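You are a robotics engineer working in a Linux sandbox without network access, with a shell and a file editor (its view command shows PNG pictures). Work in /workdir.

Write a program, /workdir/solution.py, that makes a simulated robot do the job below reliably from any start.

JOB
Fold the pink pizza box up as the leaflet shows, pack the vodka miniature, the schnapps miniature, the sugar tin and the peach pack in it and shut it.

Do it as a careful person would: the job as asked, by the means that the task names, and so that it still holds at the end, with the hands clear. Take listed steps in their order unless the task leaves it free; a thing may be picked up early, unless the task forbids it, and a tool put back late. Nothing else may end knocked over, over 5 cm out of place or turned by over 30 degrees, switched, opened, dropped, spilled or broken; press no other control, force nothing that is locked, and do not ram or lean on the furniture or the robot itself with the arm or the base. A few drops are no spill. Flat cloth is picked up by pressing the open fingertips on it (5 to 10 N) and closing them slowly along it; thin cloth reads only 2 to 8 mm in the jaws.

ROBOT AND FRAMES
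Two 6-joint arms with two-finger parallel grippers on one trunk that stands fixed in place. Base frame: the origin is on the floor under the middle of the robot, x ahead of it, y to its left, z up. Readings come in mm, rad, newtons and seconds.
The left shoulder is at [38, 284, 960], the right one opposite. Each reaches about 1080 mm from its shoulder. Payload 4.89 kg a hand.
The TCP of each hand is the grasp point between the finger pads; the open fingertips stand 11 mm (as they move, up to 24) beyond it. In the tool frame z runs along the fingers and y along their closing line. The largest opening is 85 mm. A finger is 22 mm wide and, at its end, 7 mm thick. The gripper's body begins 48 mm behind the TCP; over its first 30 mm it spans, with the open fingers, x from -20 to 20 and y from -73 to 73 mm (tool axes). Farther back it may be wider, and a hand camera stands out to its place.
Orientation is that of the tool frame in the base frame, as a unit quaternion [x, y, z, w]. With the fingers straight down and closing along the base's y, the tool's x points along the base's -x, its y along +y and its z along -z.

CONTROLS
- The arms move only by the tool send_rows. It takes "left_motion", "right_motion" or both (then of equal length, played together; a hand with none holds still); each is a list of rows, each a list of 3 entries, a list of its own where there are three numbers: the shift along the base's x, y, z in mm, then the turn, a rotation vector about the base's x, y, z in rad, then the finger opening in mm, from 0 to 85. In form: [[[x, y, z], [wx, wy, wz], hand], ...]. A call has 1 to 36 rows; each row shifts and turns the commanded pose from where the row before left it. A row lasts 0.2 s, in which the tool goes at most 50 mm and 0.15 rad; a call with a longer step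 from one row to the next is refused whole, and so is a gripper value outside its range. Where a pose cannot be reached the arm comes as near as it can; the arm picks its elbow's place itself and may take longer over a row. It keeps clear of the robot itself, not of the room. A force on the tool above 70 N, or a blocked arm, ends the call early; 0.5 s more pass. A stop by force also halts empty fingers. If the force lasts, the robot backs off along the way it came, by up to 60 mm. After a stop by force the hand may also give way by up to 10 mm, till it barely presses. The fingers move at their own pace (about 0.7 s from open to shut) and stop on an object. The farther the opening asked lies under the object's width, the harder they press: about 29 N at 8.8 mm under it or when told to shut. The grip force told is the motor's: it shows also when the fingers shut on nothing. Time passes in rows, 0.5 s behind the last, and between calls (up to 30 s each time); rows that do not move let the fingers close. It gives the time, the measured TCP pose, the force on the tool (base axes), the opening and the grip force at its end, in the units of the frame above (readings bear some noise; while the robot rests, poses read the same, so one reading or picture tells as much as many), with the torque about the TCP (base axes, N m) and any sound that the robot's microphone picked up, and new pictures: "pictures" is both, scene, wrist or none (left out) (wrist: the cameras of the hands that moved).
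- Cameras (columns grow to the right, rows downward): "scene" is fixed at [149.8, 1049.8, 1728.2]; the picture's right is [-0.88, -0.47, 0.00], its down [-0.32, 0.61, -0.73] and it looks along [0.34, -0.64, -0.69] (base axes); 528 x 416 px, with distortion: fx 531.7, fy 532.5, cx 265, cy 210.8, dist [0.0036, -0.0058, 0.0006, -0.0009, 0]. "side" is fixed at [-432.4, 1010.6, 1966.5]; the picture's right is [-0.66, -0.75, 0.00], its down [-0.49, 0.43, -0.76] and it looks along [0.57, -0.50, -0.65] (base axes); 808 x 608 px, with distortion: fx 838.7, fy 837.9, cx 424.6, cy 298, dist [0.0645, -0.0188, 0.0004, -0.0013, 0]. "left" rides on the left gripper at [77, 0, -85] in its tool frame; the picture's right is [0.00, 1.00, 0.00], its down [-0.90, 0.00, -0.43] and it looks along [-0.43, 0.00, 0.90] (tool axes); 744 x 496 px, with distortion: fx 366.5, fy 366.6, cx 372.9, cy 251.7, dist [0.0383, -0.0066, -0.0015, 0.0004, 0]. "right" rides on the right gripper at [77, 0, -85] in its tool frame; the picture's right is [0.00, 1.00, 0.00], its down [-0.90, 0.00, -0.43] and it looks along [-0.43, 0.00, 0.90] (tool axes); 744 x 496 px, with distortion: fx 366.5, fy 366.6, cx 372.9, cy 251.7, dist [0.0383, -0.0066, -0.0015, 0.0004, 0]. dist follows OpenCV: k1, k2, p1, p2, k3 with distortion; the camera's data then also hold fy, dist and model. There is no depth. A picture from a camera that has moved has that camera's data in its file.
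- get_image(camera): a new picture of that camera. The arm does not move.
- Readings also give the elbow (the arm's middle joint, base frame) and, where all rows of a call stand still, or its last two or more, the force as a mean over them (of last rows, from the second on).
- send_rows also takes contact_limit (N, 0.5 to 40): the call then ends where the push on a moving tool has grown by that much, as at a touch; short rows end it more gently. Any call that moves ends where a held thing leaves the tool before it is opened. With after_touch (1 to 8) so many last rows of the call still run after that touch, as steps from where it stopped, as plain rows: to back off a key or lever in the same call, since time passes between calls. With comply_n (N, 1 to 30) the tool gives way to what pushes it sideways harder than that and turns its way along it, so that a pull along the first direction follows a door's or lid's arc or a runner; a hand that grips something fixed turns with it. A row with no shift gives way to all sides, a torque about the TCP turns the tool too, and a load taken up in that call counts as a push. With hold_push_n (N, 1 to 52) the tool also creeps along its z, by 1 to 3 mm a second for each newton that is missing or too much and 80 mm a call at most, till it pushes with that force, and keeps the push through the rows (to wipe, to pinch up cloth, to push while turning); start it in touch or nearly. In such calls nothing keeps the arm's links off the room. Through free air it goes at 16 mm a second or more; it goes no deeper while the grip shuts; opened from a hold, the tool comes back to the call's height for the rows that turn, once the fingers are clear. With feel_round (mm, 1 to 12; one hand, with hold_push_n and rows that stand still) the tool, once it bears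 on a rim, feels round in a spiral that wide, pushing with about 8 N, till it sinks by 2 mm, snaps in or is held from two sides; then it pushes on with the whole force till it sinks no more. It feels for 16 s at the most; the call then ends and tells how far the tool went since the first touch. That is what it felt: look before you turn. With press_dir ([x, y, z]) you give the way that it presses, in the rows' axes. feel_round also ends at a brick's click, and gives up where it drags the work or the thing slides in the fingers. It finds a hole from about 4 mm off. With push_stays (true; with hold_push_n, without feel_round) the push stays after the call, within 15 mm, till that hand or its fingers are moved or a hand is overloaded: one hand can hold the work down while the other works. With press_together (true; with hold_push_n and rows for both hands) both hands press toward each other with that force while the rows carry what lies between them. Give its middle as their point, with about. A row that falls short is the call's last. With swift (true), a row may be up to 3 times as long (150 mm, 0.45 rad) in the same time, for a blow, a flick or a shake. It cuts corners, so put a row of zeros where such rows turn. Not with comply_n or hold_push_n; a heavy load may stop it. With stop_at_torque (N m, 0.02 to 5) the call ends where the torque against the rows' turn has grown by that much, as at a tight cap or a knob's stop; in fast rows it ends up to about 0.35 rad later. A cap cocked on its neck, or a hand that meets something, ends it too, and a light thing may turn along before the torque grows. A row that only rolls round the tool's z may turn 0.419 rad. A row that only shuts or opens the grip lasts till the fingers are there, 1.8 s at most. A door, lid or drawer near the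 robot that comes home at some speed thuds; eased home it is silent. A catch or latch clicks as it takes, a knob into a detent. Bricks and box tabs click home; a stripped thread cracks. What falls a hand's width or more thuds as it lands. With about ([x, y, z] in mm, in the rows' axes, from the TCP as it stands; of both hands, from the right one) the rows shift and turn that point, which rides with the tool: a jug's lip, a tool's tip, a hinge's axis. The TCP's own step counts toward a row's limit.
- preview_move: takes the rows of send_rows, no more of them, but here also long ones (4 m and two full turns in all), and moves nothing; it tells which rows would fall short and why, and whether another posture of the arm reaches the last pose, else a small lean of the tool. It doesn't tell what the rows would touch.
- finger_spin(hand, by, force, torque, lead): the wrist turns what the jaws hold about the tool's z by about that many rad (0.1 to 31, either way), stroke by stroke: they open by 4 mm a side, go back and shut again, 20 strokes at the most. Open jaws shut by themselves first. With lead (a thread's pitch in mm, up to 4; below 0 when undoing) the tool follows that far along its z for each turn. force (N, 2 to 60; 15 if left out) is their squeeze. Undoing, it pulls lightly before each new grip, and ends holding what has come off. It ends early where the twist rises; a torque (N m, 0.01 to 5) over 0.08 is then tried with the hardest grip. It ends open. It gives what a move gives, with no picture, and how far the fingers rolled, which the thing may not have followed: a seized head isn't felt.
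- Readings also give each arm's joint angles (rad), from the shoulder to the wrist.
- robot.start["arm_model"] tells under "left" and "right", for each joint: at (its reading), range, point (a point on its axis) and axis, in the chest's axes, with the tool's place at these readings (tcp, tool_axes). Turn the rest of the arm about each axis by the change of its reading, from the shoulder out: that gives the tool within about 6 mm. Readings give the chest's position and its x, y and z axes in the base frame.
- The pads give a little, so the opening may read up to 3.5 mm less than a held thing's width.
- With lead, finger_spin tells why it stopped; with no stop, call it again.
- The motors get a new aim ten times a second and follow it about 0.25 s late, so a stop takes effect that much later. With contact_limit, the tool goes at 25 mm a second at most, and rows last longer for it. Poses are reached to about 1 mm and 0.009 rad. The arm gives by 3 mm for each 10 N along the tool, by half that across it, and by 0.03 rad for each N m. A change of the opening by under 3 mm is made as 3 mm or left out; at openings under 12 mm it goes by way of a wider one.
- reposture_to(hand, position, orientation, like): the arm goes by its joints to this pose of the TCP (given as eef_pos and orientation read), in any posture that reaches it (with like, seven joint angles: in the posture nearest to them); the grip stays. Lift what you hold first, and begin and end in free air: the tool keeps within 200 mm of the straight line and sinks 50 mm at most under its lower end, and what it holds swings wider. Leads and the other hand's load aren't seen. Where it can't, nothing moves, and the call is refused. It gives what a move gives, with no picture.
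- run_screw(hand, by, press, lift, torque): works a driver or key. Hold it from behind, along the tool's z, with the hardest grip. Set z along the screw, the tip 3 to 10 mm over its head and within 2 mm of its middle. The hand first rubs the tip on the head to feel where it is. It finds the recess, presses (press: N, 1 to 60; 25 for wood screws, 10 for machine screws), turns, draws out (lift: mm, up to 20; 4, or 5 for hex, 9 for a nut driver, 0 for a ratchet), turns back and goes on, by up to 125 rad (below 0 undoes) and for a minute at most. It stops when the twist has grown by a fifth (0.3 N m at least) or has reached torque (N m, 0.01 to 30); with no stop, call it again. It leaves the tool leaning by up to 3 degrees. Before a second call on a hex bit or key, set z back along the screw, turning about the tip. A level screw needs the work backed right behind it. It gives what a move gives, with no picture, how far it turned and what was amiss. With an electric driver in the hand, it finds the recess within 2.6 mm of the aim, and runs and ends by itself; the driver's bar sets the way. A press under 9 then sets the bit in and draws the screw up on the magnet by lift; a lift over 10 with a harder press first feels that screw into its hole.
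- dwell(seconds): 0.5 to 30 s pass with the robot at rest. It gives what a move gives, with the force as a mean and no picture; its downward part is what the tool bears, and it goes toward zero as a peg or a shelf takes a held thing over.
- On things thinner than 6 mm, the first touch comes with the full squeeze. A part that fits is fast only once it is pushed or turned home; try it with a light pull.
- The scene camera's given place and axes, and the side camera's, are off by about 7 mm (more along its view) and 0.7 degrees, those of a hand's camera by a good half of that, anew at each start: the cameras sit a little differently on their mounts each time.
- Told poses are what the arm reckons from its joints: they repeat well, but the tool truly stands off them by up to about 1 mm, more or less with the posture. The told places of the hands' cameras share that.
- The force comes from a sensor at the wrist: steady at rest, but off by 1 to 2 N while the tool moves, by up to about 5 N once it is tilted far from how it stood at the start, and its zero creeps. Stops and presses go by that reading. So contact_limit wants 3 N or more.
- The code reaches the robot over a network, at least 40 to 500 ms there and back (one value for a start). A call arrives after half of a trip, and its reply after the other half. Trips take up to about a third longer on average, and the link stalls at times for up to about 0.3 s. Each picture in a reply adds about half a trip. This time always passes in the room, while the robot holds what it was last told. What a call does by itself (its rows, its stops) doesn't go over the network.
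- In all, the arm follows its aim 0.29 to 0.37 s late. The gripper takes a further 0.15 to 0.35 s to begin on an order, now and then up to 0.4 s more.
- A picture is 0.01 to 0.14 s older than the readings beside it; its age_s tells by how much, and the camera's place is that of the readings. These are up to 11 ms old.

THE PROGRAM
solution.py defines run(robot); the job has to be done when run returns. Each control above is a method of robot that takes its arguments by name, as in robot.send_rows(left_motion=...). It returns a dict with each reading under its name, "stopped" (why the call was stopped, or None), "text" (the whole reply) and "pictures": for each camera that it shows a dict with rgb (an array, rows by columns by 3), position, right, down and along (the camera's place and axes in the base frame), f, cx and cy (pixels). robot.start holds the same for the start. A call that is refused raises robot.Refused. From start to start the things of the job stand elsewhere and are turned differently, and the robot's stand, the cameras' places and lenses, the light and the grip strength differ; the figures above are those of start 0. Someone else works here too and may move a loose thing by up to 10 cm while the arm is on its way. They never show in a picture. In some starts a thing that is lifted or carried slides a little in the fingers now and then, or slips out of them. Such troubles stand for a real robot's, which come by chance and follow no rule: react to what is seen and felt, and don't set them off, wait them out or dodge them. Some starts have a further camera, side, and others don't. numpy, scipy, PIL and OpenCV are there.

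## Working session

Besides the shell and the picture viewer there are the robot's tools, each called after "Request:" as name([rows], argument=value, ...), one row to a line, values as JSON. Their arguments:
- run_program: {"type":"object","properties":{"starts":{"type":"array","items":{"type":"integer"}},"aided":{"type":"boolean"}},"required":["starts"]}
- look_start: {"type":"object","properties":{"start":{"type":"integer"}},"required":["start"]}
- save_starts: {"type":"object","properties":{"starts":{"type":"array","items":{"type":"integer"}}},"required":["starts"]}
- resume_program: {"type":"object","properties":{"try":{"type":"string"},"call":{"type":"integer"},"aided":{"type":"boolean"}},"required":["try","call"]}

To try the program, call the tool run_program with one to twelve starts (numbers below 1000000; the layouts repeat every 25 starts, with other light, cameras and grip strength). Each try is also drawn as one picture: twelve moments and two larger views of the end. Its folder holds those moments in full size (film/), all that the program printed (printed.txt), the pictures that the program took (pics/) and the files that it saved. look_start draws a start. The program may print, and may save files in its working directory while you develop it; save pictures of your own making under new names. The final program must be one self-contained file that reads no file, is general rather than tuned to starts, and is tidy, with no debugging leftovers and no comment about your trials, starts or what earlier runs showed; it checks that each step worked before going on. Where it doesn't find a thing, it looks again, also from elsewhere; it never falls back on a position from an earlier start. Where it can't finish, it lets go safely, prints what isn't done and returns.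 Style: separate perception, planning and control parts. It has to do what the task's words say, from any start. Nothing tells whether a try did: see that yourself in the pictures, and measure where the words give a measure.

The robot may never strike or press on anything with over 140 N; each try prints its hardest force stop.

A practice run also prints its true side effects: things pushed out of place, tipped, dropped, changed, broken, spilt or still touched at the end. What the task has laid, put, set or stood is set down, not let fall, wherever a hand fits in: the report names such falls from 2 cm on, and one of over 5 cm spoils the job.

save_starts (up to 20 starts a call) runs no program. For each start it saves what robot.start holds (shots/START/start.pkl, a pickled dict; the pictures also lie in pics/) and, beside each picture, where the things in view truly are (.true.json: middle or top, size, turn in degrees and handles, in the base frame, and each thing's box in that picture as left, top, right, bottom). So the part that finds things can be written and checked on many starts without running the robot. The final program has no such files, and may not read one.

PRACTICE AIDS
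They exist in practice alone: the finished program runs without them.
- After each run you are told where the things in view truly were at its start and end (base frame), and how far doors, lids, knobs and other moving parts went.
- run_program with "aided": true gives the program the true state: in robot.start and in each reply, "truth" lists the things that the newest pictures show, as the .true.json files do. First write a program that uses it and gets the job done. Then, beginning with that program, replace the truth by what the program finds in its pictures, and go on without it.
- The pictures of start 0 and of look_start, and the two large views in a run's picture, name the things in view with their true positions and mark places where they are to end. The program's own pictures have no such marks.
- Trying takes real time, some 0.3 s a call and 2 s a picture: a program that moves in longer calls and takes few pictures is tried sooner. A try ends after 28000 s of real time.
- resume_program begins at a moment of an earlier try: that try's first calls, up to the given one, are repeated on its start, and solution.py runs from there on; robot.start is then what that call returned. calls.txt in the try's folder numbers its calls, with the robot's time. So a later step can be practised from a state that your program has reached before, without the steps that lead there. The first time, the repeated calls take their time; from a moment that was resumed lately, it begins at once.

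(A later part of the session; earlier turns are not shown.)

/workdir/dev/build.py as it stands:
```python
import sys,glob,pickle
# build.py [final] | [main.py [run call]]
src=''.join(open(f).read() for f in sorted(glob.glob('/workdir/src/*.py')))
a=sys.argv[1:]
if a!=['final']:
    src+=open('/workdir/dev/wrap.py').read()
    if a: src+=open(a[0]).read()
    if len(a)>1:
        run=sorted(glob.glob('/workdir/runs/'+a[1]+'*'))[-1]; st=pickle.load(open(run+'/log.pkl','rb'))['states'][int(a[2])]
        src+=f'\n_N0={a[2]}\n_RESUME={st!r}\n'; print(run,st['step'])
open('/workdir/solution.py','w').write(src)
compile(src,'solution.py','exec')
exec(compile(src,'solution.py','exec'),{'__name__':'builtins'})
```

```bash
cd /workdir && python3 dev/build.py final && wc -l solution.py && grep -nE "open\(|pickle|truth|TODO|debug|run [0-9]|start [0-9]" solution.py; python3 -m pyflakes solution.py 2>&1 | head; diff -r src dev/src_069 && echo same
```

```text
1511 solution.py
python3.13: No module named pyflakes
same
```

```bash
cd /workdir && sed -n 1,520p solution.py
```

```text
"""Fold the pizza box from its flat blank, pack the four things into it and shut it.

Lengths are in mm, angles in degrees, forces in N.  The box frame has its origin on the
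table under the middle of the box's floor, x toward the right side and y toward the lid.
"""
import re
from collections import namedtuple
from colorsys import rgb_to_hsv
from dataclasses import dataclass, field, replace
from itertools import product

import cv2
import numpy as np
from scipy.ndimage import gaussian_filter1d, map_coordinates
from scipy.optimize import least_squares
from scipy.spatial import KDTree
from scipy.spatial.transform import Rotation

HANDS = ('left', 'right')
UP = np.array([0.0, 0.0, 1.0])


class Failure(Exception):
    """A step did not work."""


# ======================================================================================
# Geometry and the models of the blank and the goods
# ======================================================================================

def vec(x, y, z=0.0):
    return np.array([x, y, z], float)


def heading(azimuth):
    return vec(np.cos(np.radians(azimuth)), np.sin(np.radians(azimuth)))


def azimuth_of(direction):
    return float(np.degrees(np.arctan2(direction[1], direction[0])))


def turned(degrees):
    """Rotation matrix of a rotation vector given in degrees."""
    return Rotation.from_rotvec(np.radians(degrees)).as_matrix()


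Panel = namedtuple('Panel', 'parent hinge outward outline')


def blank_panels():
    """The flat blank.

    A panel folds up from its parent about a line through hinge, across its outward azimuth.
    The floor and the back wall both count from the table, on which the crease between them lies.
    """
    def strip(parent, y0, y1, half0, half1=None):
        half1 = half1 or half0
        return Panel(parent, (0, y0), 90 if y1 > y0 else 270,
                     [(-half0, y0), (half0, y0), (half1, y1), (-half1, y1)])

    panels = {
        'floor': strip(None, 91.5, -91.5, 101.5),
        'front wall': strip('floor', -91.5, -140.7, 103),
        'wall top': strip('front wall', -140.7, -147.4, 98.5),
        'inner wall': strip('wall top', -147.4, -195, 98.5, 96),
        'back wall': strip(None, 91.5, 140.6, 101.5),
        'lid': strip('back wall', 140.6, 313.6, 97),
        'flap': strip('lid', 313.6, 354, 92, 80),
    }
    paired = {
        'side': ('floor', (101.5, 0), 0, [(101.5, -88.2), (150.5, -88.2), (150.5, 88.2), (101.5, 88.2)]),
        'front ear': ('{} side', (0, -88.2), 270,
                      [(104.5, -88.2), (148.5, -88.2), (148.5, -128), (138.5, -148), (104.5, -148)]),
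        'back ear': ('{} side', (0, 88.2), 90,
                     [(104.5, 88.2), (148.5, 88.2), (148.5, 124), (138.5, 144), (104.5, 144)]),
        'tab': ('inner wall', (0, -195), 270, [(40, -195), (73, -195), (71, -198), (42, -198)]),
        'wing': ('lid', (97, 0), 0, [(97, 147), (105, 148.5), (115, 154), (123, 163), (131, 176),
                                     (138, 191), (138, 291), (97, 306)]),
    }
    for side, sign in (('right', 1), ('left', -1)):
        for name, (parent, (hx, hy), outward, outline) in paired.items():
            panels[f'{side} {name}'] = Panel(parent.format(side), (sign * hx, hy), (90 + sign * (outward - 90)) % 360,
                                             [(sign * x, y) for x, y in outline])
    return panels


PANELS = blank_panels()
CARD = 3.0              # thickness of the card; the creases lie at half of it
SHUT = 177.5            # swing of the lid, up from the table and over, from which on it counts as shut

# Where the searches for the blank and for the wall are centred; the table's height is then measured.
WORK_AREA, WALL_AREA = vec(700, 100, 740), vec(1000, -230)

# How the front stands when it is let go after each stage of its folding, and how else it may stand.
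FRONT = 'front wall', 'wall top', 'inner wall'
LIFTED, BENT_OVER, ROLLED_IN = (
    {**dict(zip(FRONT, folds)), 'left front ear': ears, 'right front ear': ears}
    for *folds, ears in ((24, 27, 2, 83), (46, 64, 4, 84), (89.5, 88, 91, 90)))
PART_FOLDED = [dict(zip(FRONT, (wall, *bends))) for wall in range(0, 71, 10)
               for bends in ((0, 0), (20, 0), (40, 5), (60, 10), (60, 40))]

# A raised lid that is held flat tips the tray up, whose weight takes some of the fold out of the back wall's crease.
LID_HELD = {'floor': 31, 'back wall': 0, 'lid': 0}
LID_LET_GO = {'floor': 0, 'back wall': 28, 'lid': 4}


@dataclass
class Frame:
    """A level frame on the table."""
    origin: np.ndarray
    yaw: float

    def place(self, point):
        """A point of this frame in the base frame."""
        return self.origin + np.asarray(point, float) @ turned(UP * self.yaw).T

    def local(self, point):
        return (np.asarray(point, float) - self.origin) @ turned(UP * self.yaw)


@dataclass
class Box(Frame):
    """Where the box stands and how far each crease is folded."""
    angles: dict = field(default_factory=dict)

    def folded(self, angles):
        return replace(self, angles={**self.angles, **angles})

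    def fold(self, *panels):
        """How far the panels are folded, all told."""
        return sum(self.angles.get(panel, 0) for panel in panels)

    def contains(self, point):
        return bool(np.all(np.abs(self.local(point)[:2]) < (101.5, 91.5)))

    def frames(self):
        """For each panel, the rotation and shift from the flat blank to the base frame."""
        frames = {None: (turned(UP * self.yaw), self.origin)}
        for name, panel in PANELS.items():
            rotation, shift = frames[panel.parent]
            if self.angles.get(name):
                hinge = vec(*panel.hinge, CARD / 2)
                fold = turned(heading(panel.outward - 90) * self.angles[name])
                rotation, shift = rotation @ fold, shift + rotation @ (hinge - fold @ hinge)
            frames[name] = rotation, shift
        return [frames[name] for name in PANELS]

    def carry(self, panel_numbers, points):
        """Points of the flat blank, each on the panel with the given number, in the base frame."""
        rotations, shifts = map(np.array, zip(*self.frames()))
        return np.einsum('nij,...nj->...ni', rotations[panel_numbers], points) + shifts[panel_numbers]


def prism(outline, bottom, top):
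    return [(x, sign * y, z) for x, y in outline for sign in (-1, 1) for z in (bottom, top)]


# hull: corners, the long axis along x; hues: the range of its colour; grip: x of the grip point;
# turns: the turns under which it can be gripped; slot: its place in the box; spin: the hand's there.
Kind = namedtuple('Kind', 'hull hues width grip turns slot spin')
BOTTLE = np.array(prism([(-47, 19), (-44, 22), (20, 22)], 5, 16) + prism([(-45, 18), (18, 18)], 0, 21)
                  + prism([(47, 6.5)], 4.5, 16.5))
TIN = np.array(prism([26.5 * heading(angle)[:2] for angle in range(0, 181, 15)], 1, 19.5))
CARTON = np.array(prism([(-37.5, 24), (37.5, 24)], 0, 20))
GOODS = {
    'vodka miniature': Kind(BOTTLE, (18, 45), 44, -9, (0, 180), vec(-36, 40), 180),
    'schnapps miniature': Kind(BOTTLE, (-15, 18), 44, -9, (0, 180), vec(-38.5, -24), 180),
    'sugar tin': Kind(TIN, (-60, 15), 53, 0, range(0, 360, 15), vec(45, 45), 205),
    'peach pack': Kind(CARTON, (32, 65), 48, 0, (0, 180), vec(48, -25), 180),
}


@dataclass
class Thing(Frame):
    """One of the goods as it lies on the table."""
    name: str

    @property
    def kind(self):
        return GOODS[self.name]


@dataclass
class Wall:
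    """The wall at the table's right end."""
    normal: np.ndarray
    offset: float

    @property
    def inland(self):
        """The direction along the wall, away from the table's near edge."""
        return np.cross(self.normal, UP)

    def distance(self, points):
        return points @ self.normal - self.offset


# ======================================================================================
# Perception
# ======================================================================================

class View:
    """A picture with its camera.  mount is the camera's error: a shift and a turn in its own axes."""

    def __init__(self, camera, picture, mount=np.zeros(6)):
        self.camera = camera
        self.mount = mount
        self.rgb = cv2.GaussianBlur(np.asarray(picture['rgb'], np.float32), (0, 0), 0.8)
        self.told_position = np.array(picture['position'], float)
        self.told_axes = Rotation.from_matrix(np.c_[picture['right'], picture['down'], picture['along']]).as_matrix()
        self.focal = np.array([picture['f'], picture.get('fy', picture['f'])])
        self.centre = np.array([picture['cx'], picture['cy']])
        self.distortion = picture.get('dist', [0] * 5)
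        red, green, blue = np.moveaxis(self.rgb, 2, 0)
        glare = np.maximum(green - 150, 0) / 1000       # overexposed card turns white
        pinkness = (red + blue - 2 * green) / (red + blue + 2 * green + 80) + glare
        self.pinkness = cv2.morphologyEx(pinkness, cv2.MORPH_CLOSE, cv2.getStructuringElement(cv2.MORPH_ELLIPSE, (9, 9)))
        self.brightness = self.rgb.max(axis=2)

    def pose(self, mount=None):
        mount = self.mount if mount is None else mount
        return self.told_position + self.told_axes @ mount[:3], self.told_axes @ turned(mount[3:])

    def project(self, points, mount=None):
        position, axes = self.pose(mount)
        local = (points - position) @ axes
        x, y = np.moveaxis(np.clip(local[..., :2] / np.maximum(local[..., 2:], 1), -20, 20), -1, 0)
        k1, k2, p1, p2, k3 = self.distortion
        r2 = np.minimum(x * x + y * y, 2.5)
        radial = 1 + r2 * (k1 + r2 * (k2 + r2 * k3)) + 2 * (p1 * y + p2 * x)
        return np.stack([x * radial + p2 * r2, y * radial + p1 * r2], -1) * self.focal + self.centre

    def on_level(self, pixels, height):
        """Where the pixels' rays meet a level plane."""
        position, axes = self.pose()
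        plain = cv2.undistortPoints(((pixels - self.centre) / self.focal)[:, None], np.eye(3), np.array(self.distortion, float))
        rays = np.c_[plain[:, 0], np.ones(len(plain))] @ axes.T
        return position + rays * (height - position[2]) / np.minimum(rays[:, 2:], -0.05)

    def from_above(self, image, points):
        """The image resampled at a grid of points of the room; NaN where the picture ends."""
        pixels = self.project(points).astype(np.float32)
        return cv2.remap(image, pixels, None, cv2.INTER_LINEAR, borderValue=(np.nan,) * 4)


def sample(image, pixels):
    return map_coordinates(image, [pixels[..., 1], pixels[..., 0]], order=1, cval=np.nan)


def level_grid(centre, half, cell):
    """A square, level grid of points: rows run along y, columns along x."""
    x, y = np.meshgrid(*[np.arange(-half, half + cell / 2, cell)] * 2)
    return centre + np.stack([x, y, np.zeros_like(x)], -1)


def rim_points(spacing=5.0):
    """Points along the rims of all panels: panel numbers, places, directions, and which lie on creases."""
    numbers, places, directions = [], [], []
    for number, panel in enumerate(PANELS.values()):
        corners = [vec(x, y, CARD / 2) for x, y in panel.outline]
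        for a, b in zip(corners, corners[1:] + corners[:1]):
            length = np.linalg.norm(b - a)
            count = int(length / spacing)
            for k in range(1, count):
                numbers.append(number)
                places.append(a + (b - a) * k / count)
                directions.append((b - a) / length)
    owners = [sum(abs(cv2.pointPolygonTest(np.float32(panel.outline), place[:2], True)) < 0.1 for panel in PANELS.values())
              for place in places]
    return np.array(numbers), np.array(places), np.array(directions), np.array(owners) > 1


RIM = rim_points()
Outline = namedtuple('Outline', 'panels points pixels normals')


def silhouette(box, view):
    mask = np.zeros(view.pinkness.shape, np.uint8)
    for panel, (rotation, shift) in zip(PANELS.values(), box.frames()):
        corners = np.array([(x, y, z) for x, y in panel.outline for z in (0, CARD)]) @ rotation.T + shift
        cv2.fillConvexPoly(mask, cv2.convexHull(np.round(view.project(corners) * 8).astype(np.int32)), 1, shift=3)
    return mask.astype(np.float32)


def expected_outline(box, view):
    """The rim points that should part card from background in the picture, with outward normals."""
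    numbers, places, directions, on_crease = RIM
    rim = box.carry(numbers, np.array([places, places + directions, places + UP]))
    middle, ahead, upper = view.project(rim)
    normals = (ahead - middle)[:, ::-1] * [1, -1]
    normals /= np.linalg.norm(normals, axis=1, keepdims=True) + 1e-9
    mask = silhouette(box, view)
    step = sum(sample(mask, middle - k * normals) - sample(mask, middle + k * normals) for k in (5, 9)) / 2
    normals *= np.sign(np.nan_to_num(step))[:, None]
    seen_face = np.sign(np.sum((rim[2] - rim[0]) * (view.pose()[0] - rim[0]), axis=1))
    outer_face = np.sign(np.sum((upper - middle) * normals, axis=1))
    points = places + np.outer(np.where(on_crease, outer_face, seen_face), UP * CARD / 2)       # cut edges are not pink
    keep = np.abs(step) > 0.95
    numbers, points = numbers[keep], points[keep]
    return Outline(numbers, points, view.project(box.carry(numbers, points)), normals[keep])


def seen_outline(box, view, span):
    """The expected outline, moved onto the card's edge where one shows within span pixels."""
    expected = expected_outline(box, view)
    offsets = np.arange(-span - 4, span + 4.1, 0.5)
    lines = expected.pixels[:, None] + offsets[:, None] * expected.normals[:, None]
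    along = expected.normals[:, None, ::-1] * [1, -1]
    profiles = np.mean([sample(view.pinkness, lines + k * along) for k in (-2, 0, 2)], axis=0)
    profiles = np.minimum(profiles, 0.13)
    slopes = np.nan_to_num(-gaussian_filter1d(profiles, 2.0, axis=1, order=1))
    best = 8 + np.argmax(slopes[:, 8:-8], axis=1)
    rows = np.arange(len(best))
    before, peak, after = (slopes[rows, best + k] for k in (-1, 0, 1))
    shift = offsets[best] + 0.25 * (after - before) / np.maximum(2 * peak - before - after, 1e-9)
    inside, outside = profiles[rows, best - 8], profiles[rows, best + 8]
    keep = ((peak >= np.maximum(before, after)) & (inside > 0.04) & (inside - outside > 0.035)
            & (sample(view.brightness, lines[rows, best + 8]) > 50))
    pixels = expected.pixels + shift[:, None] * expected.normals
    return Outline(expected.panels[keep], expected.points[keep], pixels[keep], expected.normals[keep])


def outline_errors(box, view, outline, mount=None):
    pixels = view.project(box.carry(outline.panels, outline.points), mount)
    return np.sum((pixels - outline.pixels) * outline.normals, axis=1)


def agreement(box, view):
    """The share of the expected outline that the picture bears out, where the dark hands don't hide it."""
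    in_sight = np.sum(sample(view.brightness, expected_outline(box, view).pixels) > 65)
    return len(seen_outline(box, view, 2).panels) / max(in_sight, 60)


def prior(deviations):
    """The deviations as many small errors, which a robust loss does not discount."""
    return np.repeat(deviations, 100) / 10


def fit_box(box, view):
    """Fit the box's place and the angles of its folded panels to a picture."""
    free = [name for name, angle in box.angles.items() if angle]
    scales = np.array([3, 3, 1] + [5] * len(free), float)

    def changed(x):
        dx, dy, dyaw, *folds = x * scales
        moved = replace(box, origin=box.origin + vec(dx, dy), yaw=box.yaw + dyaw)
        return moved.folded({name: box.angles[name] + fold for name, fold in zip(free, folds)})

    def errors(x, outline):
        return np.concatenate([prior(x), outline_errors(changed(x), view, outline)])

    x = np.zeros(len(scales))
    for span in (14, 7, 3):
        outline = seen_outline(changed(x), view, span)
        x = least_squares(errors, x, args=(outline,), loss='cauchy', f_scale=span / 4, max_nfev=15).x
    return changed(x)


def calibrate(box, views, height_doubt):
    """Fit the flat blank's place, the table's height and each camera's mount to several views."""
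    cameras = sorted({view.camera for view in views})
    scales = np.array([30, 30, height_doubt, 10] + ([2.5] * 3 + [0.25] * 3) * len(cameras))

    def changed(x):
        values = x * scales
        return (replace(box, origin=box.origin + values[:3], yaw=box.yaw + values[3]),
                dict(zip(cameras, values[4:].reshape(-1, 6))))

    def errors(x, outlines):
        moved, mounts = changed(x)
        return np.concatenate([3.3 * prior(x)] + [outline_errors(moved, view, outline, mounts[view.camera])
                                                  for view, outline in zip(views, outlines)])

    x = np.zeros(len(scales))
    for span in (20, 10, 5, 3):
        outlines = [seen_outline(changed(x)[0], view, span) for view in views]
        x = least_squares(errors, x, args=(outlines,), loss='soft_l1', f_scale=span / 4, max_nfev=15).x
        for view in views:
            view.mount = changed(x)[1][view.camera]
    return changed(x)


def search_box(box, views, half, turns, cell=5.0):
    """The place within half of the box's present one, turned by one of turns, that best fits the pictures."""
    radius = 380
    grid = level_grid(box.origin, half + radius, cell)
    slopes = np.zeros(grid.shape[:2] + (2,), np.float32)
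    for view in views:
        pinkness = view.from_above(np.clip(view.pinkness, 0, 0.11), grid)
        slopes += np.nan_to_num(np.stack(np.gradient(pinkness), -1))
    slopes = cv2.GaussianBlur(slopes, (0, 0), 1.2)
    eye = views[0].pose()[0]
    shadows = []
    for panel, (rotation, shift) in zip(PANELS.values(), box.frames()):
        rays = np.array([vec(x, y) for x, y in panel.outline]) @ rotation.T + shift - eye
        shadows.append(eye + rays * (box.origin[2] - eye[2]) / np.minimum(rays[:, 2:], -20) - box.origin)
    found = []
    for turn in turns:
        shape = np.zeros((int(2 * radius / cell) + 1,) * 2, np.uint8)
        for shadow in shadows:
            corners = ((shadow @ turned(UP * turn).T)[:, :2] + radius) / cell
            cv2.fillPoly(shape, [np.round(corners * 8).astype(np.int32)], 1, shift=3)
        template = np.stack(np.gradient(shape.astype(np.float32)), -1)
        _, score, _, (column, row) = cv2.minMaxLoc(cv2.matchTemplate(slopes, template, cv2.TM_CCORR))
        found.append((score, column * cell - half, row * cell - half, turn))
    _, dx, dy, turn = max(found)
    return replace(box, origin=box.origin + vec(dx, dy), yaw=box.yaw + turn)


def relocate(box, view):
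    """The box where the picture shows it, also if it has been moved a long way."""
    rough = search_box(box, [view], 130, range(-30, 31, 3))
    near, far = fit_box(box, view), fit_box(search_box(rough, [view], 40, range(-6, 7, 2)), view)
    return far if agreement(far, view) > agreement(near, view) + 0.2 else near


def likeliest(box, view, changes):
    """The box with the changed angles that cover the picture's pink best, unless its edges fit better as it is."""
    evidence = np.clip((view.pinkness - 0.05) / 0.03, -1, 1) * (view.brightness > 60)

    def merit(change):
        surprise = sum(abs(angle - box.angles.get(name, 0)) for name, angle in change.items())
        return np.sum(silhouette(box.folded(change), view) * evidence) - 10 * surprise

    change = max([{}, *changes], key=merit)
    if not change:
        return box
    return max(box.folded(change), box, key=lambda each: agreement(fit_box(each, view), view))


def find_wall(views, table, cell=4.0):
    """The wall at the table's right end: the line on the table's level where beige turns into grey."""
    centre = WALL_AREA + UP * table
    grid = level_grid(centre, 400, cell)
    slopes = np.zeros(grid.shape)
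    for view in views:
        red, green, blue = np.moveaxis(view.rgb, 2, 0)
        plain = (view.brightness > 50) & (np.abs(red - green) < 0.2 * green)
        warmth = np.where(plain, (red + green - 2 * blue) / (red + green + 2 * blue + 1), np.nan)
        by_y, by_x = np.gradient(cv2.GaussianBlur(view.from_above(warmth, grid), (7, 7), 1.5))
        slopes[..., :2] += np.clip(np.nan_to_num(np.stack([by_x, by_y], -1)), -0.02, 0.02)
    found = []
    for azimuth in range(60, 170):
        normal = heading(azimuth)
        steps, edges = np.histogram((grid - centre) @ normal, np.arange(-300, 301, cell), weights=slopes @ normal)
        steps = gaussian_filter1d(steps, 1.0)
        found.append((steps.min(), azimuth, centre @ normal + edges[steps.argmin()] + cell / 2))
    _, azimuth, offset = min(found)
    return Wall(heading(azimuth), offset)


def patches(view):
    """Contours and hues of the patches that stand out from the grey table or from the pink card."""
    grey = (view.brightness > 60) & (view.rgb.min(axis=2) > 0.75 * view.brightness) & (view.pinkness < 0.04)
    cast = np.median(view.rgb[grey], axis=0) if grey.any() else np.ones(3)
    balanced = view.rgb * cast.mean() / cast
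    red, green, blue = np.moveaxis(balanced, 2, 0)
    redness = (red - np.minimum(green, blue)) / (red + 30) * (red > 45)
    yellowness = (green - blue) / (red + 30)
    masks = [redness > 0.11, redness > 0.2, (redness > 0.15) & (red > 100)]
    masks += [(redness > 0.11) & (yellowness + redness / 4 > level) for level in (0.07, 0.12)]
    for level in range(150, 241, 15):       # the tin's lid is bright, and white where it glares
        masks += [red > level, (red > level) | (redness > 0.11)]
    for mask in masks:
        mask = cv2.morphologyEx(mask.astype(np.uint8), cv2.MORPH_CLOSE, np.ones((3, 3), np.uint8))
        for contour in cv2.findContours(mask, cv2.RETR_LIST, cv2.CHAIN_APPROX_SIMPLE)[0]:
            pixels, area = contour[:, 0].astype(float), cv2.contourArea(contour)
            whole = pixels.min() > 1 and np.all(pixels < np.array(mask.shape[::-1]) - 2)
            if whole and area > max(300, 0.85 * cv2.contourArea(cv2.convexHull(contour))):
                inside = cv2.drawContours(np.zeros_like(mask), [contour], 0, 1, cv2.FILLED)
                hue, saturation, value = rgb_to_hsv(*cv2.mean(balanced, inside)[:3])
                if saturation > 0.04 and value > 0.8 * cast.mean():
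                    yield pixels, (hue * 360 + 180) % 360 - 180


def fit_thing(name, view, pixels, table):
    """The thing's pose that best explains a contour, and the misfit that remains."""
    directions = np.array([heading(azimuth) for azimuth in range(0, 360, 10)]).T
    eye = view.pose()[0]
    contour = view.on_level(pixels, table + 10)
    (x, y), (width, length), turn = cv2.minAreaRect(contour[:, :2].astype(np.float32))
    if not (35 < min(width, length) and max(width, length) < 130):
        return np.inf, None

    def errors(pose):
        rays = Frame(vec(*pose[:2], table), pose[2]).place(GOODS[name].hull) - eye
        shadow = eye + rays * (table + 10 - eye[2]) / rays[:, 2:]
        return np.max(shadow @ directions, axis=0) - np.max(contour @ directions, axis=0)

    fit = min((least_squares(errors, [x, y, turn + quarter], max_nfev=12) for quarter in range(0, 360, 90)),
              key=lambda fit: fit.cost)
    return np.sqrt(np.mean(fit.fun ** 2)), Thing(vec(*fit.x[:2], table), fit.x[2], name)


def find_things(view, table, ignored):
    """The goods that show whole in the picture, by name, but for those at the ignored places."""
    fits = [fit_thing(name, view, pixels, table) for pixels, hue in patches(view)
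            for name, kind in GOODS.items() if kind.hues[0] <= hue < kind.hues[1]]
    return {thing.name: thing for misfit, thing in sorted(fits, key=lambda fit: -fit[0])
            if misfit < 2.2 and all(np.linalg.norm(thing.origin - place) > 25 for place in ignored)}


# ======================================================================================
# Planning
# ======================================================================================

SHOULDERS = {'left': vec(60, 420, 960), 'right': vec(60, -420, 960)}
PARKING = {'left': vec(380, 620), 'right': vec(420, -150)}
FINGERS_DOWN = np.diag([1.0, -1.0, -1.0])
WIDE = 85.0             # the largest opening
CLEAR = 110.0           # height of the fingertips on the way from one place to another


def tool_rotation(spin, roll, pitch):
    return Rotation.from_euler('ZXY', [spin, -roll, pitch], degrees=True).as_matrix() @ FINGERS_DOWN


def tool_angles(rotation):
    """The inverse of tool_rotation."""
```

```bash
cd /workdir && wc -l solution.py && sed -n 520,1000p solution.py
```

```text
1511 solution.py
    """The inverse of tool_rotation."""
    spin, roll, pitch = Rotation.from_matrix(rotation @ FINGERS_DOWN).as_euler('ZXY', degrees=True)
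    return wrist_spin(spin), -roll, pitch


def wrist_spin(spin):
    """The spin within the one turn that the wrist can make."""
    return (spin - 10) % 360 + 10


@dataclass(frozen=True)
class Aim:
    """A pose of a hand.

    point is the middle between the fingertips or, if finger is given, the inner edge of
    the fingertip that lies toward that azimuth.  spin is the azimuth of the camera's side.
    The wrist leans toward the camera by pitch and along the closing line by roll.
    """
    point: np.ndarray
    spin: float
    opening: float = 0.0
    finger: float = None
    roll: float = 0.0
    pitch: float = 0.0

    def leaning(self, angle, toward):
        pitch, roll, _ = heading(toward - self.spin) * angle
        return replace(self, roll=self.roll + roll, pitch=self.pitch + pitch)

    def at(self, point):
        return replace(self, point=point)

    def shifted(self, shift):
        return self.at(self.point + shift)

    def at_height(self, height):
        return self.at(vec(*self.point[:2], height))

    def backed(self, distance):
        """The aim drawn back along the fingers."""
        return self.shifted(-distance * self.rotation()[:, 2])

    def opened(self, opening):
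        return replace(self, opening=opening)

    def placed(self, frame):
        """An aim of the given frame in the base frame."""
        return replace(self, point=frame.place(self.point), spin=wrist_spin(self.spin + frame.yaw),
                       finger=None if self.finger is None else self.finger + frame.yaw)

    def angles(self):
        return np.array([self.spin, self.roll, self.pitch])

    def rotation(self):
        return tool_rotation(*self.angles())

    def tip(self):
        """Where point lies in the tool frame; the fingers swing forward as they close."""
        side = 0 if self.finger is None else np.sign(np.sin(np.radians(self.spin - self.finger)))
        return vec(0, side * self.opening / 2, np.sqrt(57.15 ** 2 - (self.opening / 2 - 5.5) ** 2) - 33)

    def tcp(self):
        return self.point - self.rotation() @ self.tip()


def forearm_end(hand, aim):
    """Where the forearm meets the wrist when the hand is at the aim."""
    side = 1 if hand == 'left' else -1
    along_tool = aim.rotation()[:, 2]
    wrist = aim.tcp() - 242 * along_tool
    outward = wrist - SHOULDERS[hand]
    skew = np.degrees(np.arcsin(min(1, 134 / np.hypot(*outward[:2]))))
    shoulder_axis = heading(azimuth_of(outward) + side * skew + 90)
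    link = np.cross(shoulder_axis, along_tool)
    return wrist + 100 * link / np.linalg.norm(link) + side * 134 * shoulder_axis


def relief(hand, aim, wall):
    """The azimuth toward which the wrist has to lean before the arm can take the aim; None if it need not."""
    end = forearm_end(hand, aim)
    stretch = np.linalg.norm(end - SHOULDERS[hand])
    if not 200 <= stretch <= 800:
        return azimuth_of(SHOULDERS[hand] - aim.point) + 180 * (stretch < 200)
    return azimuth_of(wall.normal) if wall.distance(end) < 65 else None


def reachable(hand, aim, wall):
    """The aim, leaning as far as the arm's reach and the wall need.

    An aim for one finger only leans about the closing line, which keeps the pad in its
    plane, and rises by as much as the fingertip's corner sinks.
    """
    for _ in range(130):
        toward = relief(hand, aim, wall)
        if toward is None:
            return aim if aim.finger is None else aim.shifted(UP * corner_sink(aim.pitch))
        aim = aim.leaning(0.5, toward if aim.finger is None else aim.spin + 180 * round((toward - aim.spin) / 180))
    raise Failure(f'the {hand} hand does not reach {aim.point.round()}')


def corner_sink(pitch):
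    return 11 * abs(np.sin(np.radians(pitch)))


Pose = namedtuple('Pose', 'tcp angles opening')


def blend(start, end, share):
    """Tool angles between two others.  The lean changes evenly as seen from the room."""
    spin = start[0] + share * (end[0] - start[0])
    first, last = (turned(UP * (angles[0] - spin)) @ vec(angles[2], angles[1]) for angles in (start, end))
    pitch, roll, _ = first + share * (last - first)
    return np.array([spin, roll, pitch])


def spread(start, aims, step):
    """One pose for each row on the way through the aims, the fingertips going straight."""
    poses = [start]
    for aim in aims:
        tcp, angles, _ = poses[-1]
        point = tcp + tool_rotation(*angles) @ aim.tip()
        shift = aim.point - point
        swing = np.degrees(np.linalg.norm((aim.rotation() - tool_rotation(*angles))[:, 2]))
        count = int(max(np.linalg.norm(shift) / step, np.hypot(aim.spin - angles[0], swing) / 7)) + 1
        for share in np.arange(1, count + 1) / count:
            between = blend(angles, aim.angles(), share)
            poses.append(Pose(point + share * shift - tool_rotation(*between) @ aim.tip(), between, aim.opening))
    return poses[1:]


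OVERVIEWS = [Aim(WORK_AREA + vec(-50, 150, 330), 180, WIDE), Aim(WORK_AREA + vec(-100, 50, 280), 250, WIDE)]
SURVEY = {
    'left': [Aim(vec(20, -60, 150), 90, WIDE), Aim(vec(0, 200, 240), 90, WIDE), Aim(vec(-30, 230, 120), 180, WIDE),
             Aim(vec(0, 200, 130), 270, WIDE), Aim(vec(0, 30, 250), 200, WIDE)],
    'right': [Aim(vec(-60, -120, 130), 90, WIDE), Aim(vec(-60, 20, 240), 110, WIDE), Aim(vec(-70, -60, 120), 180, WIDE),
              Aim(vec(-60, -110, 220), 270, WIDE), Aim(vec(-90, 90, 120), 270, WIDE)],
}
BOX_LOOKOUT = Aim(vec(-30, 0, 165), 180, WIDE)
FRONT_LOOKOUT = Aim(vec(0, -110, 130), 180, 30)
LID_LOOKOUT = Aim(vec(-170, 50, 220), 180, WIDE, pitch=40)


@dataclass(frozen=True)
class Crease:
    """A crease that lies on the table, with a panel of the given length beyond it, and how the hand stands there."""
    point: np.ndarray
    outward: float
    length: float
    spin: float
    pitch: float = 0.0

    def within_reach(self, hand, box, wall):
        """The hand either upright or leaning well: a fingertip that leans only a little rides up over the card's edge."""
        needed = round(reachable(hand, self.aim(0, -7).placed(box), wall).pitch, 1)
        return replace(self, pitch=np.sign(needed) * max(abs(needed), 8))

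    def moved(self, shift):
        return replace(self, point=self.point + shift)

    def clear_of_table(self, box, wall):
        """The place moved along the crease, farther out over the table's near edge, so that this can't block the finger."""
        along = heading(self.outward + 90)
        return self.moved(-25 * np.sign(turned(UP * box.yaw) @ along @ wall.inland) * along)

    def aim(self, angle, inset, opening=WIDE):
        """The fingertip under the panel, inset from its free edge, when it is folded by angle."""
        cos, sin, _ = heading(angle)
        radius, half = self.length - inset, CARD / 2
        point = self.point + heading(self.outward) * (radius * cos + half * sin) + UP * (half + radius * sin - half * cos)
        return Aim(point, self.spin, opening, self.outward, pitch=self.pitch).leaning(3.5, self.outward)

    def arc(self, count, angles, insets, openings=WIDE):
        """count aims; angles, insets and openings are each one value or a pair of first and last."""
        values = (np.linspace(*np.broadcast_to(value, 2), count) for value in (angles, insets, openings))
        return [self.aim(*each) for each in zip(*values)]


FLAP_CREASE = Crease(vec(0, 313.6), 90, 40.4, 180)
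FINGER_CORNERS = np.array([(x * a, y * b, z) for x, y, z in ((11, 7, 0), (10, 14, -8), (10, 14, -22))
                           for a in (-1, 1) for b in (-1, 1)])


def touching(aim, direction):
    """The aim, moved so that the shut fingers end at its point in the given direction."""
    return aim.shifted(-direction * np.max(FINGER_CORNERS @ aim.rotation().T @ direction))


def ear_sweep(side, end, spin, angles):
    """Shut fingers at the outer face of the ear in the corner with the signs side (x) and end (y)."""
    aims = []
    for angle in angles:
        cos, sin, _ = heading(angle)
        inward = vec(-side * cos, -end * sin)
        point = vec(side * (103 - 42 * sin), end * (88.2 + 42 * cos), np.interp(angle, [30, 85], [23, 29]))
        aims.append(touching(Aim(point - inward * CARD / 2, spin).leaning(6, 90 - 50 * side), inward))
    return aims


def holder(box, hand, point, away, lean):
    """Shut fingers on the card that lean about away, so as to leave room for the other hand."""
    shoulder = azimuth_of(box.local(SHOULDERS[hand]) - point)
    return Aim(point + UP * CARD, away + np.clip((shoulder - away + 180) % 360 - 180, -25, 25), pitch=lean)


def lid_angles(swing, set_in_lid=0.0):
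    """How the back wall and the lid share the lid's swing up from the table, given the fold that stays in the lid."""
    wall = np.interp(swing - set_in_lid, [0, 36, 110], [0, 30, 90])
    return {'back wall': wall, 'lid': swing - wall}


def lid_point(swing, along, inside, x=0.0, set_in_lid=0.0):
    """A point along the lid from its hinge and inside of it."""
    hinge = vec(91.5, CARD / 2) + 49.1 * heading(lid_angles(swing, set_in_lid)['back wall'])
    y, z, _ = hinge + along * heading(swing) + inside * heading(swing + 90)
    return vec(x, y, z)


def behind_flap(swing):
    """One finger under the flap, which is only bent a little."""
    point = lid_point(swing, np.interp(swing, [0, 30], [202, 191]), 4)
    opening, lean = np.interp(swing, [55, 100], [WIDE, 45]), np.interp(swing, [40, 115], [30, 8])
    return Aim(point, 180, opening, 90).leaning(lean, 90)


def onto_lid(aim):
    """The way on which the fingers take the raised lid down to the table, where they end at the aim."""
    hinge = vec(aim.point[0], 91.5)
    return [aim.at(hinge + turned(vec(angle, 0)) @ (aim.point - hinge)).leaning(min(angle, 40) / 2, 270)
            for angle in range(58, 3, -6)]


def behind_lid(swing, set_in_lid=0.0):
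    """One finger on the lid's outside, the other ahead of the flap."""
    along = np.interp(swing, [15, 70, 100, 140], [161, 146, 138, 124])
    point = lid_point(swing, along, np.interp(swing, [15, 65], [-16, -CARD / 2]), 60, set_in_lid)
    return Aim(point, 180, WIDE, 90).leaning(np.interp(swing, [40, 100, 150], [30, 10, 2]), 90)


def tucking(swing, fold):
    """One fingertip on the lid and one on its flap.  The hand rolls as the flap folds, so that neither has to slide."""
    aim = behind_lid(swing)
    along, inside, _ = vec(173, 0) + 24 * heading(fold) + CARD / 2 * heading(fold - 90)
    _, y, z = aim.point - lid_point(swing, along, inside)
    return Aim(aim.point, 180, np.hypot(y, z), 90).leaning(azimuth_of((y, z)), 270)


def inner_finger(*places):
    """Aims at the front wall for the finger on the box's inside; each place is its y, its z and the opening."""
    return [Aim(vec(0, y, z), 180, opening, 90) for y, z, opening in places]


def over_the_top(bend):
    """Shut fingers, which cannot curl, push the front wall upright and bend its top over.

    The more the top is bent already, the tighter their arc.  They end it straight down,
    so as not to wedge the wall in between the sides.
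    """
    radius = np.interp(bend, [20, 31, 60], [86, 75, 62])
    arc = [vec(-98.5, CARD / 2) + radius * heading(angle) for angle in range(130, 49, -10)]
    return inner_finger((-205, 38, 0), (-175, 44, 0), *((min(y, -62), max(z, 55), 0) for y, z, _ in arc), (-61, 55, 0))


# The fingers open on the inner wall's end, so that one backs the front wall while the other rolls the inner wall down.
ASTRIDE = inner_finger(*((-55, 55, opening) for opening in (12, 12, 12, *range(12, 55, 3), 54, 54)), (-55, 48, 54))
DOWN_THE_INSIDE = inner_finger((-51, 43, 48), (-49.3, 37.7, 44), (-51.7, 31.5, 41), (-54.5, 27, 38), (-57.7, 23, 35),
                               (-62, 18.5, 31), (-67, 16, 26), (-72, 16, 21), (-77, 17, 16))
# An inner wall that has sprung back would slip away under the fingers: the outer one sets the front wall upright first.
FROM_BEHIND = [Aim(vec(0, y, z), 180, opening, 270).leaning(lean, 270) for y, z, opening, lean in (
    (-138, 27, WIDE, 35), (-125, 30, WIDE, 35), (-99, 42, WIDE, 35), *[(-99, 42, 54, 35)] * 5, (-99, 43, 50, 15))]


def lookouts(box, wall):
    """Aims, in the base frame, from which the right hand sees the table beside the wall, and then the box's inside."""
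    foot, spin = box.origin - wall.distance(box.origin) * wall.normal, wrist_spin(azimuth_of(-wall.inland))
    over_table = [Aim(foot + depth * wall.inland + distance * wall.normal + UP * 280, spin, WIDE)
                  for depth, distance in ((-60, 250), (60, 200), (-160, 200), (60, 370), (-160, 400), (-30, 540))]
    over_box = [Aim(vec(x, y, 150), spin, WIDE) for x, y, spin in ((50, 0, 180), (0, -50, 90), (0, 50, 270))]
    return over_table + [aim.placed(box) for aim in over_box]


def room_for_hand(aim, wall, obstacles):
    """The least room about spheres that stand for the fingers, the links between them, the knuckles and the camera."""
    half, tip = aim.opening / 2, aim.tip()[2]
    one_side = [(-5, half + 7, tip - 7, 8), (5, half + 7, tip - 7, 8), (0, half + 7, tip - 30, 11),
                (0, half - 8, tip - 40, 10), (0, half + 17, tip - 56, 16), (0, 54, -70, 19), (77, 25, -95, 20)]
    spheres = np.array([(x, sign * y, z, radius) for x, y, z, radius in one_side for sign in (-1, 1)])
    centres = aim.tcp() + spheres[:, :3] @ aim.rotation().T
    return np.min(np.minimum(obstacles.query(centres)[0], wall.distance(centres) - 20) - spheres[:, 3])


def surface_points(thing):
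    hull = thing.kind.hull
    between = [share * hull[:, None] + (1 - share) * hull for share in (0, 0.25, 0.5)]
    return thing.place(np.unique(np.round(np.reshape(between, (-1, 3)) / 3), axis=0) * 3)


def obstacles_for(thing, box, things):
    """The box, with the walls under its rims, and the other goods as a tree of points."""
    walls = [box.carry(*RIM[:2]) - UP * depth for depth in range(0, 49, 6)]
    others = [surface_points(other) for other in things.values() if other.name != thing.name]
    return KDTree(np.concatenate(walls + others))


def transfers(thing, box, wall, obstacles):
    """The ways to pack the thing: their merit, the aim to take it (base frame) and to put it down (box frame)."""
    kind = thing.kind
    for pitch, turn in product(range(0, 31, 5), kind.turns):
        height = 6 + corner_sink(pitch)
        point = kind.slot + vec(-kind.grip * heading(turn)[0], 0, CARD + height)
        put = Aim(point, kind.spin, kind.width - 5, pitch=pitch)
        if not 50 <= wrist_spin(thing.yaw + turn) <= 330 or relief('right', put.placed(box), wall) is not None:
            continue
        for roll in (0, -4, 4, -8, 8):
            take = Aim(vec(kind.grip, 0, height + 3), turn, kind.width + 16, None, roll, pitch).placed(thing)
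            room = room_for_hand(take, wall, obstacles) if relief('right', take, wall) is None else 0
            if room > 1:
                yield min(room, 10) - pitch / 4 - abs(roll) - abs(take.spin - 210) / 60, take, put


def best_transfer(thing, box, wall, obstacles):
    """The aims to take the thing and to put it down; nothing if the hand can't get at it."""
    return max(transfers(thing, box, wall, obstacles), key=lambda way: way[0], default=())[1:]


def carrying(start, end, wall):
    """Aims between two others that keep the held thing level, or else lift it by as much as its end dips."""
    aims = []
    for share in np.linspace(0, 1, 11)[1:]:
        spin, roll, pitch = start.angles() + share * (end.angles() - start.angles())
        level = Aim(start.point + share * (end.point - start.point), spin, end.opening, None, roll, pitch)
        aim = reachable('right', level, wall)
        aims.append(aim.shifted(UP * np.hypot(aim.pitch - end.pitch, aim.roll)))
    return aims


def on_top_of(thing, toward, wall, obstacles):
    """Shut fingers on the thing's top: turned, and off its middle toward an azimuth, if they need room."""
    middle = thing.place(vec(thing.kind.grip, 0, 20))
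    aims = [touching(reachable('right', Aim(middle + offset * heading(toward), azimuth_of(wall.normal) + turn), wall), -UP)
            for offset, turn in product((0, 8), (0, 30, 60, 90, 120, -30))]
    return max(aims, key=lambda aim: min(room_for_hand(aim, wall, obstacles), 8))


def best_slide(thing, box, wall, obstacles):
    """A short slide, well clear of the rest, to where the thing can be taken: the fingers' aim and the shift."""
    inland, points = wall.inland, surface_points(thing)
    options = []
    for distance, azimuth in product((40, 60, 80, 110, 140, 180, 240), range(0, 360, 20)):
        shift = distance * heading(azimuth)
        on_table = shift @ inland >= 0 or (thing.origin + shift - box.origin) @ inland > -100
        rooms = [obstacles.query(points + share * shift)[0].min() for share in (0.2, 0.4, 0.6, 0.8, 1)]
        if on_table and min(rooms) > 5:
            merit = min(*rooms, 20) + min(rooms[-1], 30) + 10 * heading(azimuth) @ (wall.normal - inland) - distance / 3
            options.append((merit, distance, azimuth))
    for _, distance, azimuth in sorted(options, reverse=True):
        ends = (replace(thing, origin=thing.origin + length * heading(azimuth)) for length in (distance - 15, distance))
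        if all(any(transfers(end, box, wall, obstacles)) for end in ends):
            return on_top_of(thing, azimuth, wall, obstacles), distance * heading(azimuth)
    raise Failure(f'the hand cannot get at the {thing.name}')


# ======================================================================================
# Control
# ======================================================================================

def row_between(a, b):
    turn = Rotation.from_matrix(tool_rotation(*b.angles) @ tool_rotation(*a.angles).T).as_rotvec()
    return [(b.tcp - a.tcp).tolist(), turn.tolist(), float(b.opening)]


class Arms:
    """The two hands, moved through aims in the base frame."""

    def __init__(self, robot):
        self.robot = robot
        self.reading = robot.start
        self.clicks = 0
        self.wall = None
        self.commanded = {hand: self.measured(hand, WIDE) for hand in HANDS}

    def measured(self, hand, opening):
        rotation = Rotation.from_quat(self.reading[f'{hand}_orientation']).as_matrix()
        return Pose(np.array(self.reading[f'{hand}_eef_pos'], float), np.array(tool_angles(rotation)), opening)

    def force(self, hand):
        return np.array(self.reading[f'{hand}_force'], float)

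    def width(self, hand):
        return self.reading[f'{hand}_grip_width']

    def holds(self, hand):
        """Whether something keeps the jaws wider than they were asked to be."""
        return self.width(hand) > 1 and self.reading[f'{hand}_finger_force'] > 5

    def present(self, hand, finger=None):
        """The aim that the hand was last given."""
        tcp, (spin, roll, pitch), opening = self.commanded[hand]
        aim = Aim(tcp, spin, opening, finger, roll, pitch)
        return aim.shifted(aim.rotation() @ aim.tip())

    def resync(self, hand):
        self.commanded[hand] = self.measured(hand, self.commanded[hand].opening)

    def note(self, reply):
        self.reading = reply
        self.clicks += sum(line.count('click') for line in reply['text'].splitlines() if line.startswith('heard'))

    def move(self, hand, aims, step=40.0, rest=0, **options):
        """Go through the aims by step mm a row, then rest for some rows.  Tells whether a touch ended it."""
        poses = spread(self.commanded[hand], [reachable(hand, aim, self.wall) for aim in aims], step)
        poses += (poses[-1:] or [self.commanded[hand]]) * rest
        while poses:
            batch = poses[:36]
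            rows = [row_between(a, b) for a, b in zip([self.commanded[hand]] + batch, batch)]
            self.note(self.robot.send_rows(**{f'{hand}_motion': rows}, **options))
            text, done = self.reading['text'], len(batch)
            self.commanded[hand] = batch[-1]
            if self.reading['stopped'] or 'out of reach' in text:
                self.resync(hand)
                if 'as much as was asked' in text:
                    return True
                if 'held thing left' not in text:
                    raise Failure(f"the {hand} arm fell short: {self.reading['stopped'] or 'out of reach'}")
                done = int(re.search(r'stopped in row (\d+)', text)[1]) - 1
            poses = poses[done:]
        return False

    def travel(self, hand, aims, step=40.0):
        """A move that ends in free air, where the measured pose is the commanded one."""
        self.move(hand, aims, step, rest=2)
        self.resync(hand)

    def press(self, hand, aims, direction, force, rest=0, **options):
        """A move during which the hand keeps pushing along direction."""
        self.move(hand, aims, rest=rest, hold_push_n=force, press_dir=direction.tolist(), **options)
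        pose = self.commanded[hand]
        stiffness = 2.0 if abs(direction[2]) > 0.5 else 3.3
        crept = self.measured(hand, pose.opening).tcp - self.force(hand) / stiffness - pose.tcp
        self.commanded[hand] = pose._replace(tcp=pose.tcp + direction * (crept @ direction))

    def grip(self, hand, opening, rest=2):
        """Move the fingers alone."""
        self.commanded[hand] = self.commanded[hand]._replace(opening=opening)
        self.move(hand, [], rest=rest)

    def wait(self, seconds):
        self.note(self.robot.dwell(seconds=seconds))

    def picture(self, camera):
        return self.robot.get_image(camera=camera)['pictures'][camera]


class Bench:
    """The robot at the table: it keeps track of the box and the goods, and moves in the box frame."""

    def __init__(self, robot):
        self.arms = Arms(robot)
        self.box = Box(WORK_AREA, 0)
        self.mounts = {}
        self.things = {}
        self.packed = {}        # places in the box frame

    @property
    def table(self):
        return self.box.origin[2]

    def placed(self, aims):
        return [aim.placed(self.box) for aim in aims]

    def move(self, hand, aims, **options):
        return self.arms.move(hand, self.placed(aims), **options)

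    def travel(self, hand, aims, **options):
        self.arms.travel(hand, self.placed(aims), **options)

    def press(self, hand, aims, direction, force, **options):
        self.arms.press(hand, self.placed(aims), turned(UP * self.box.yaw) @ direction, force, **options)

    def fingertips(self, hand):
        """Where the fingertips are measured to be."""
        aim = self.arms.present(hand)
```

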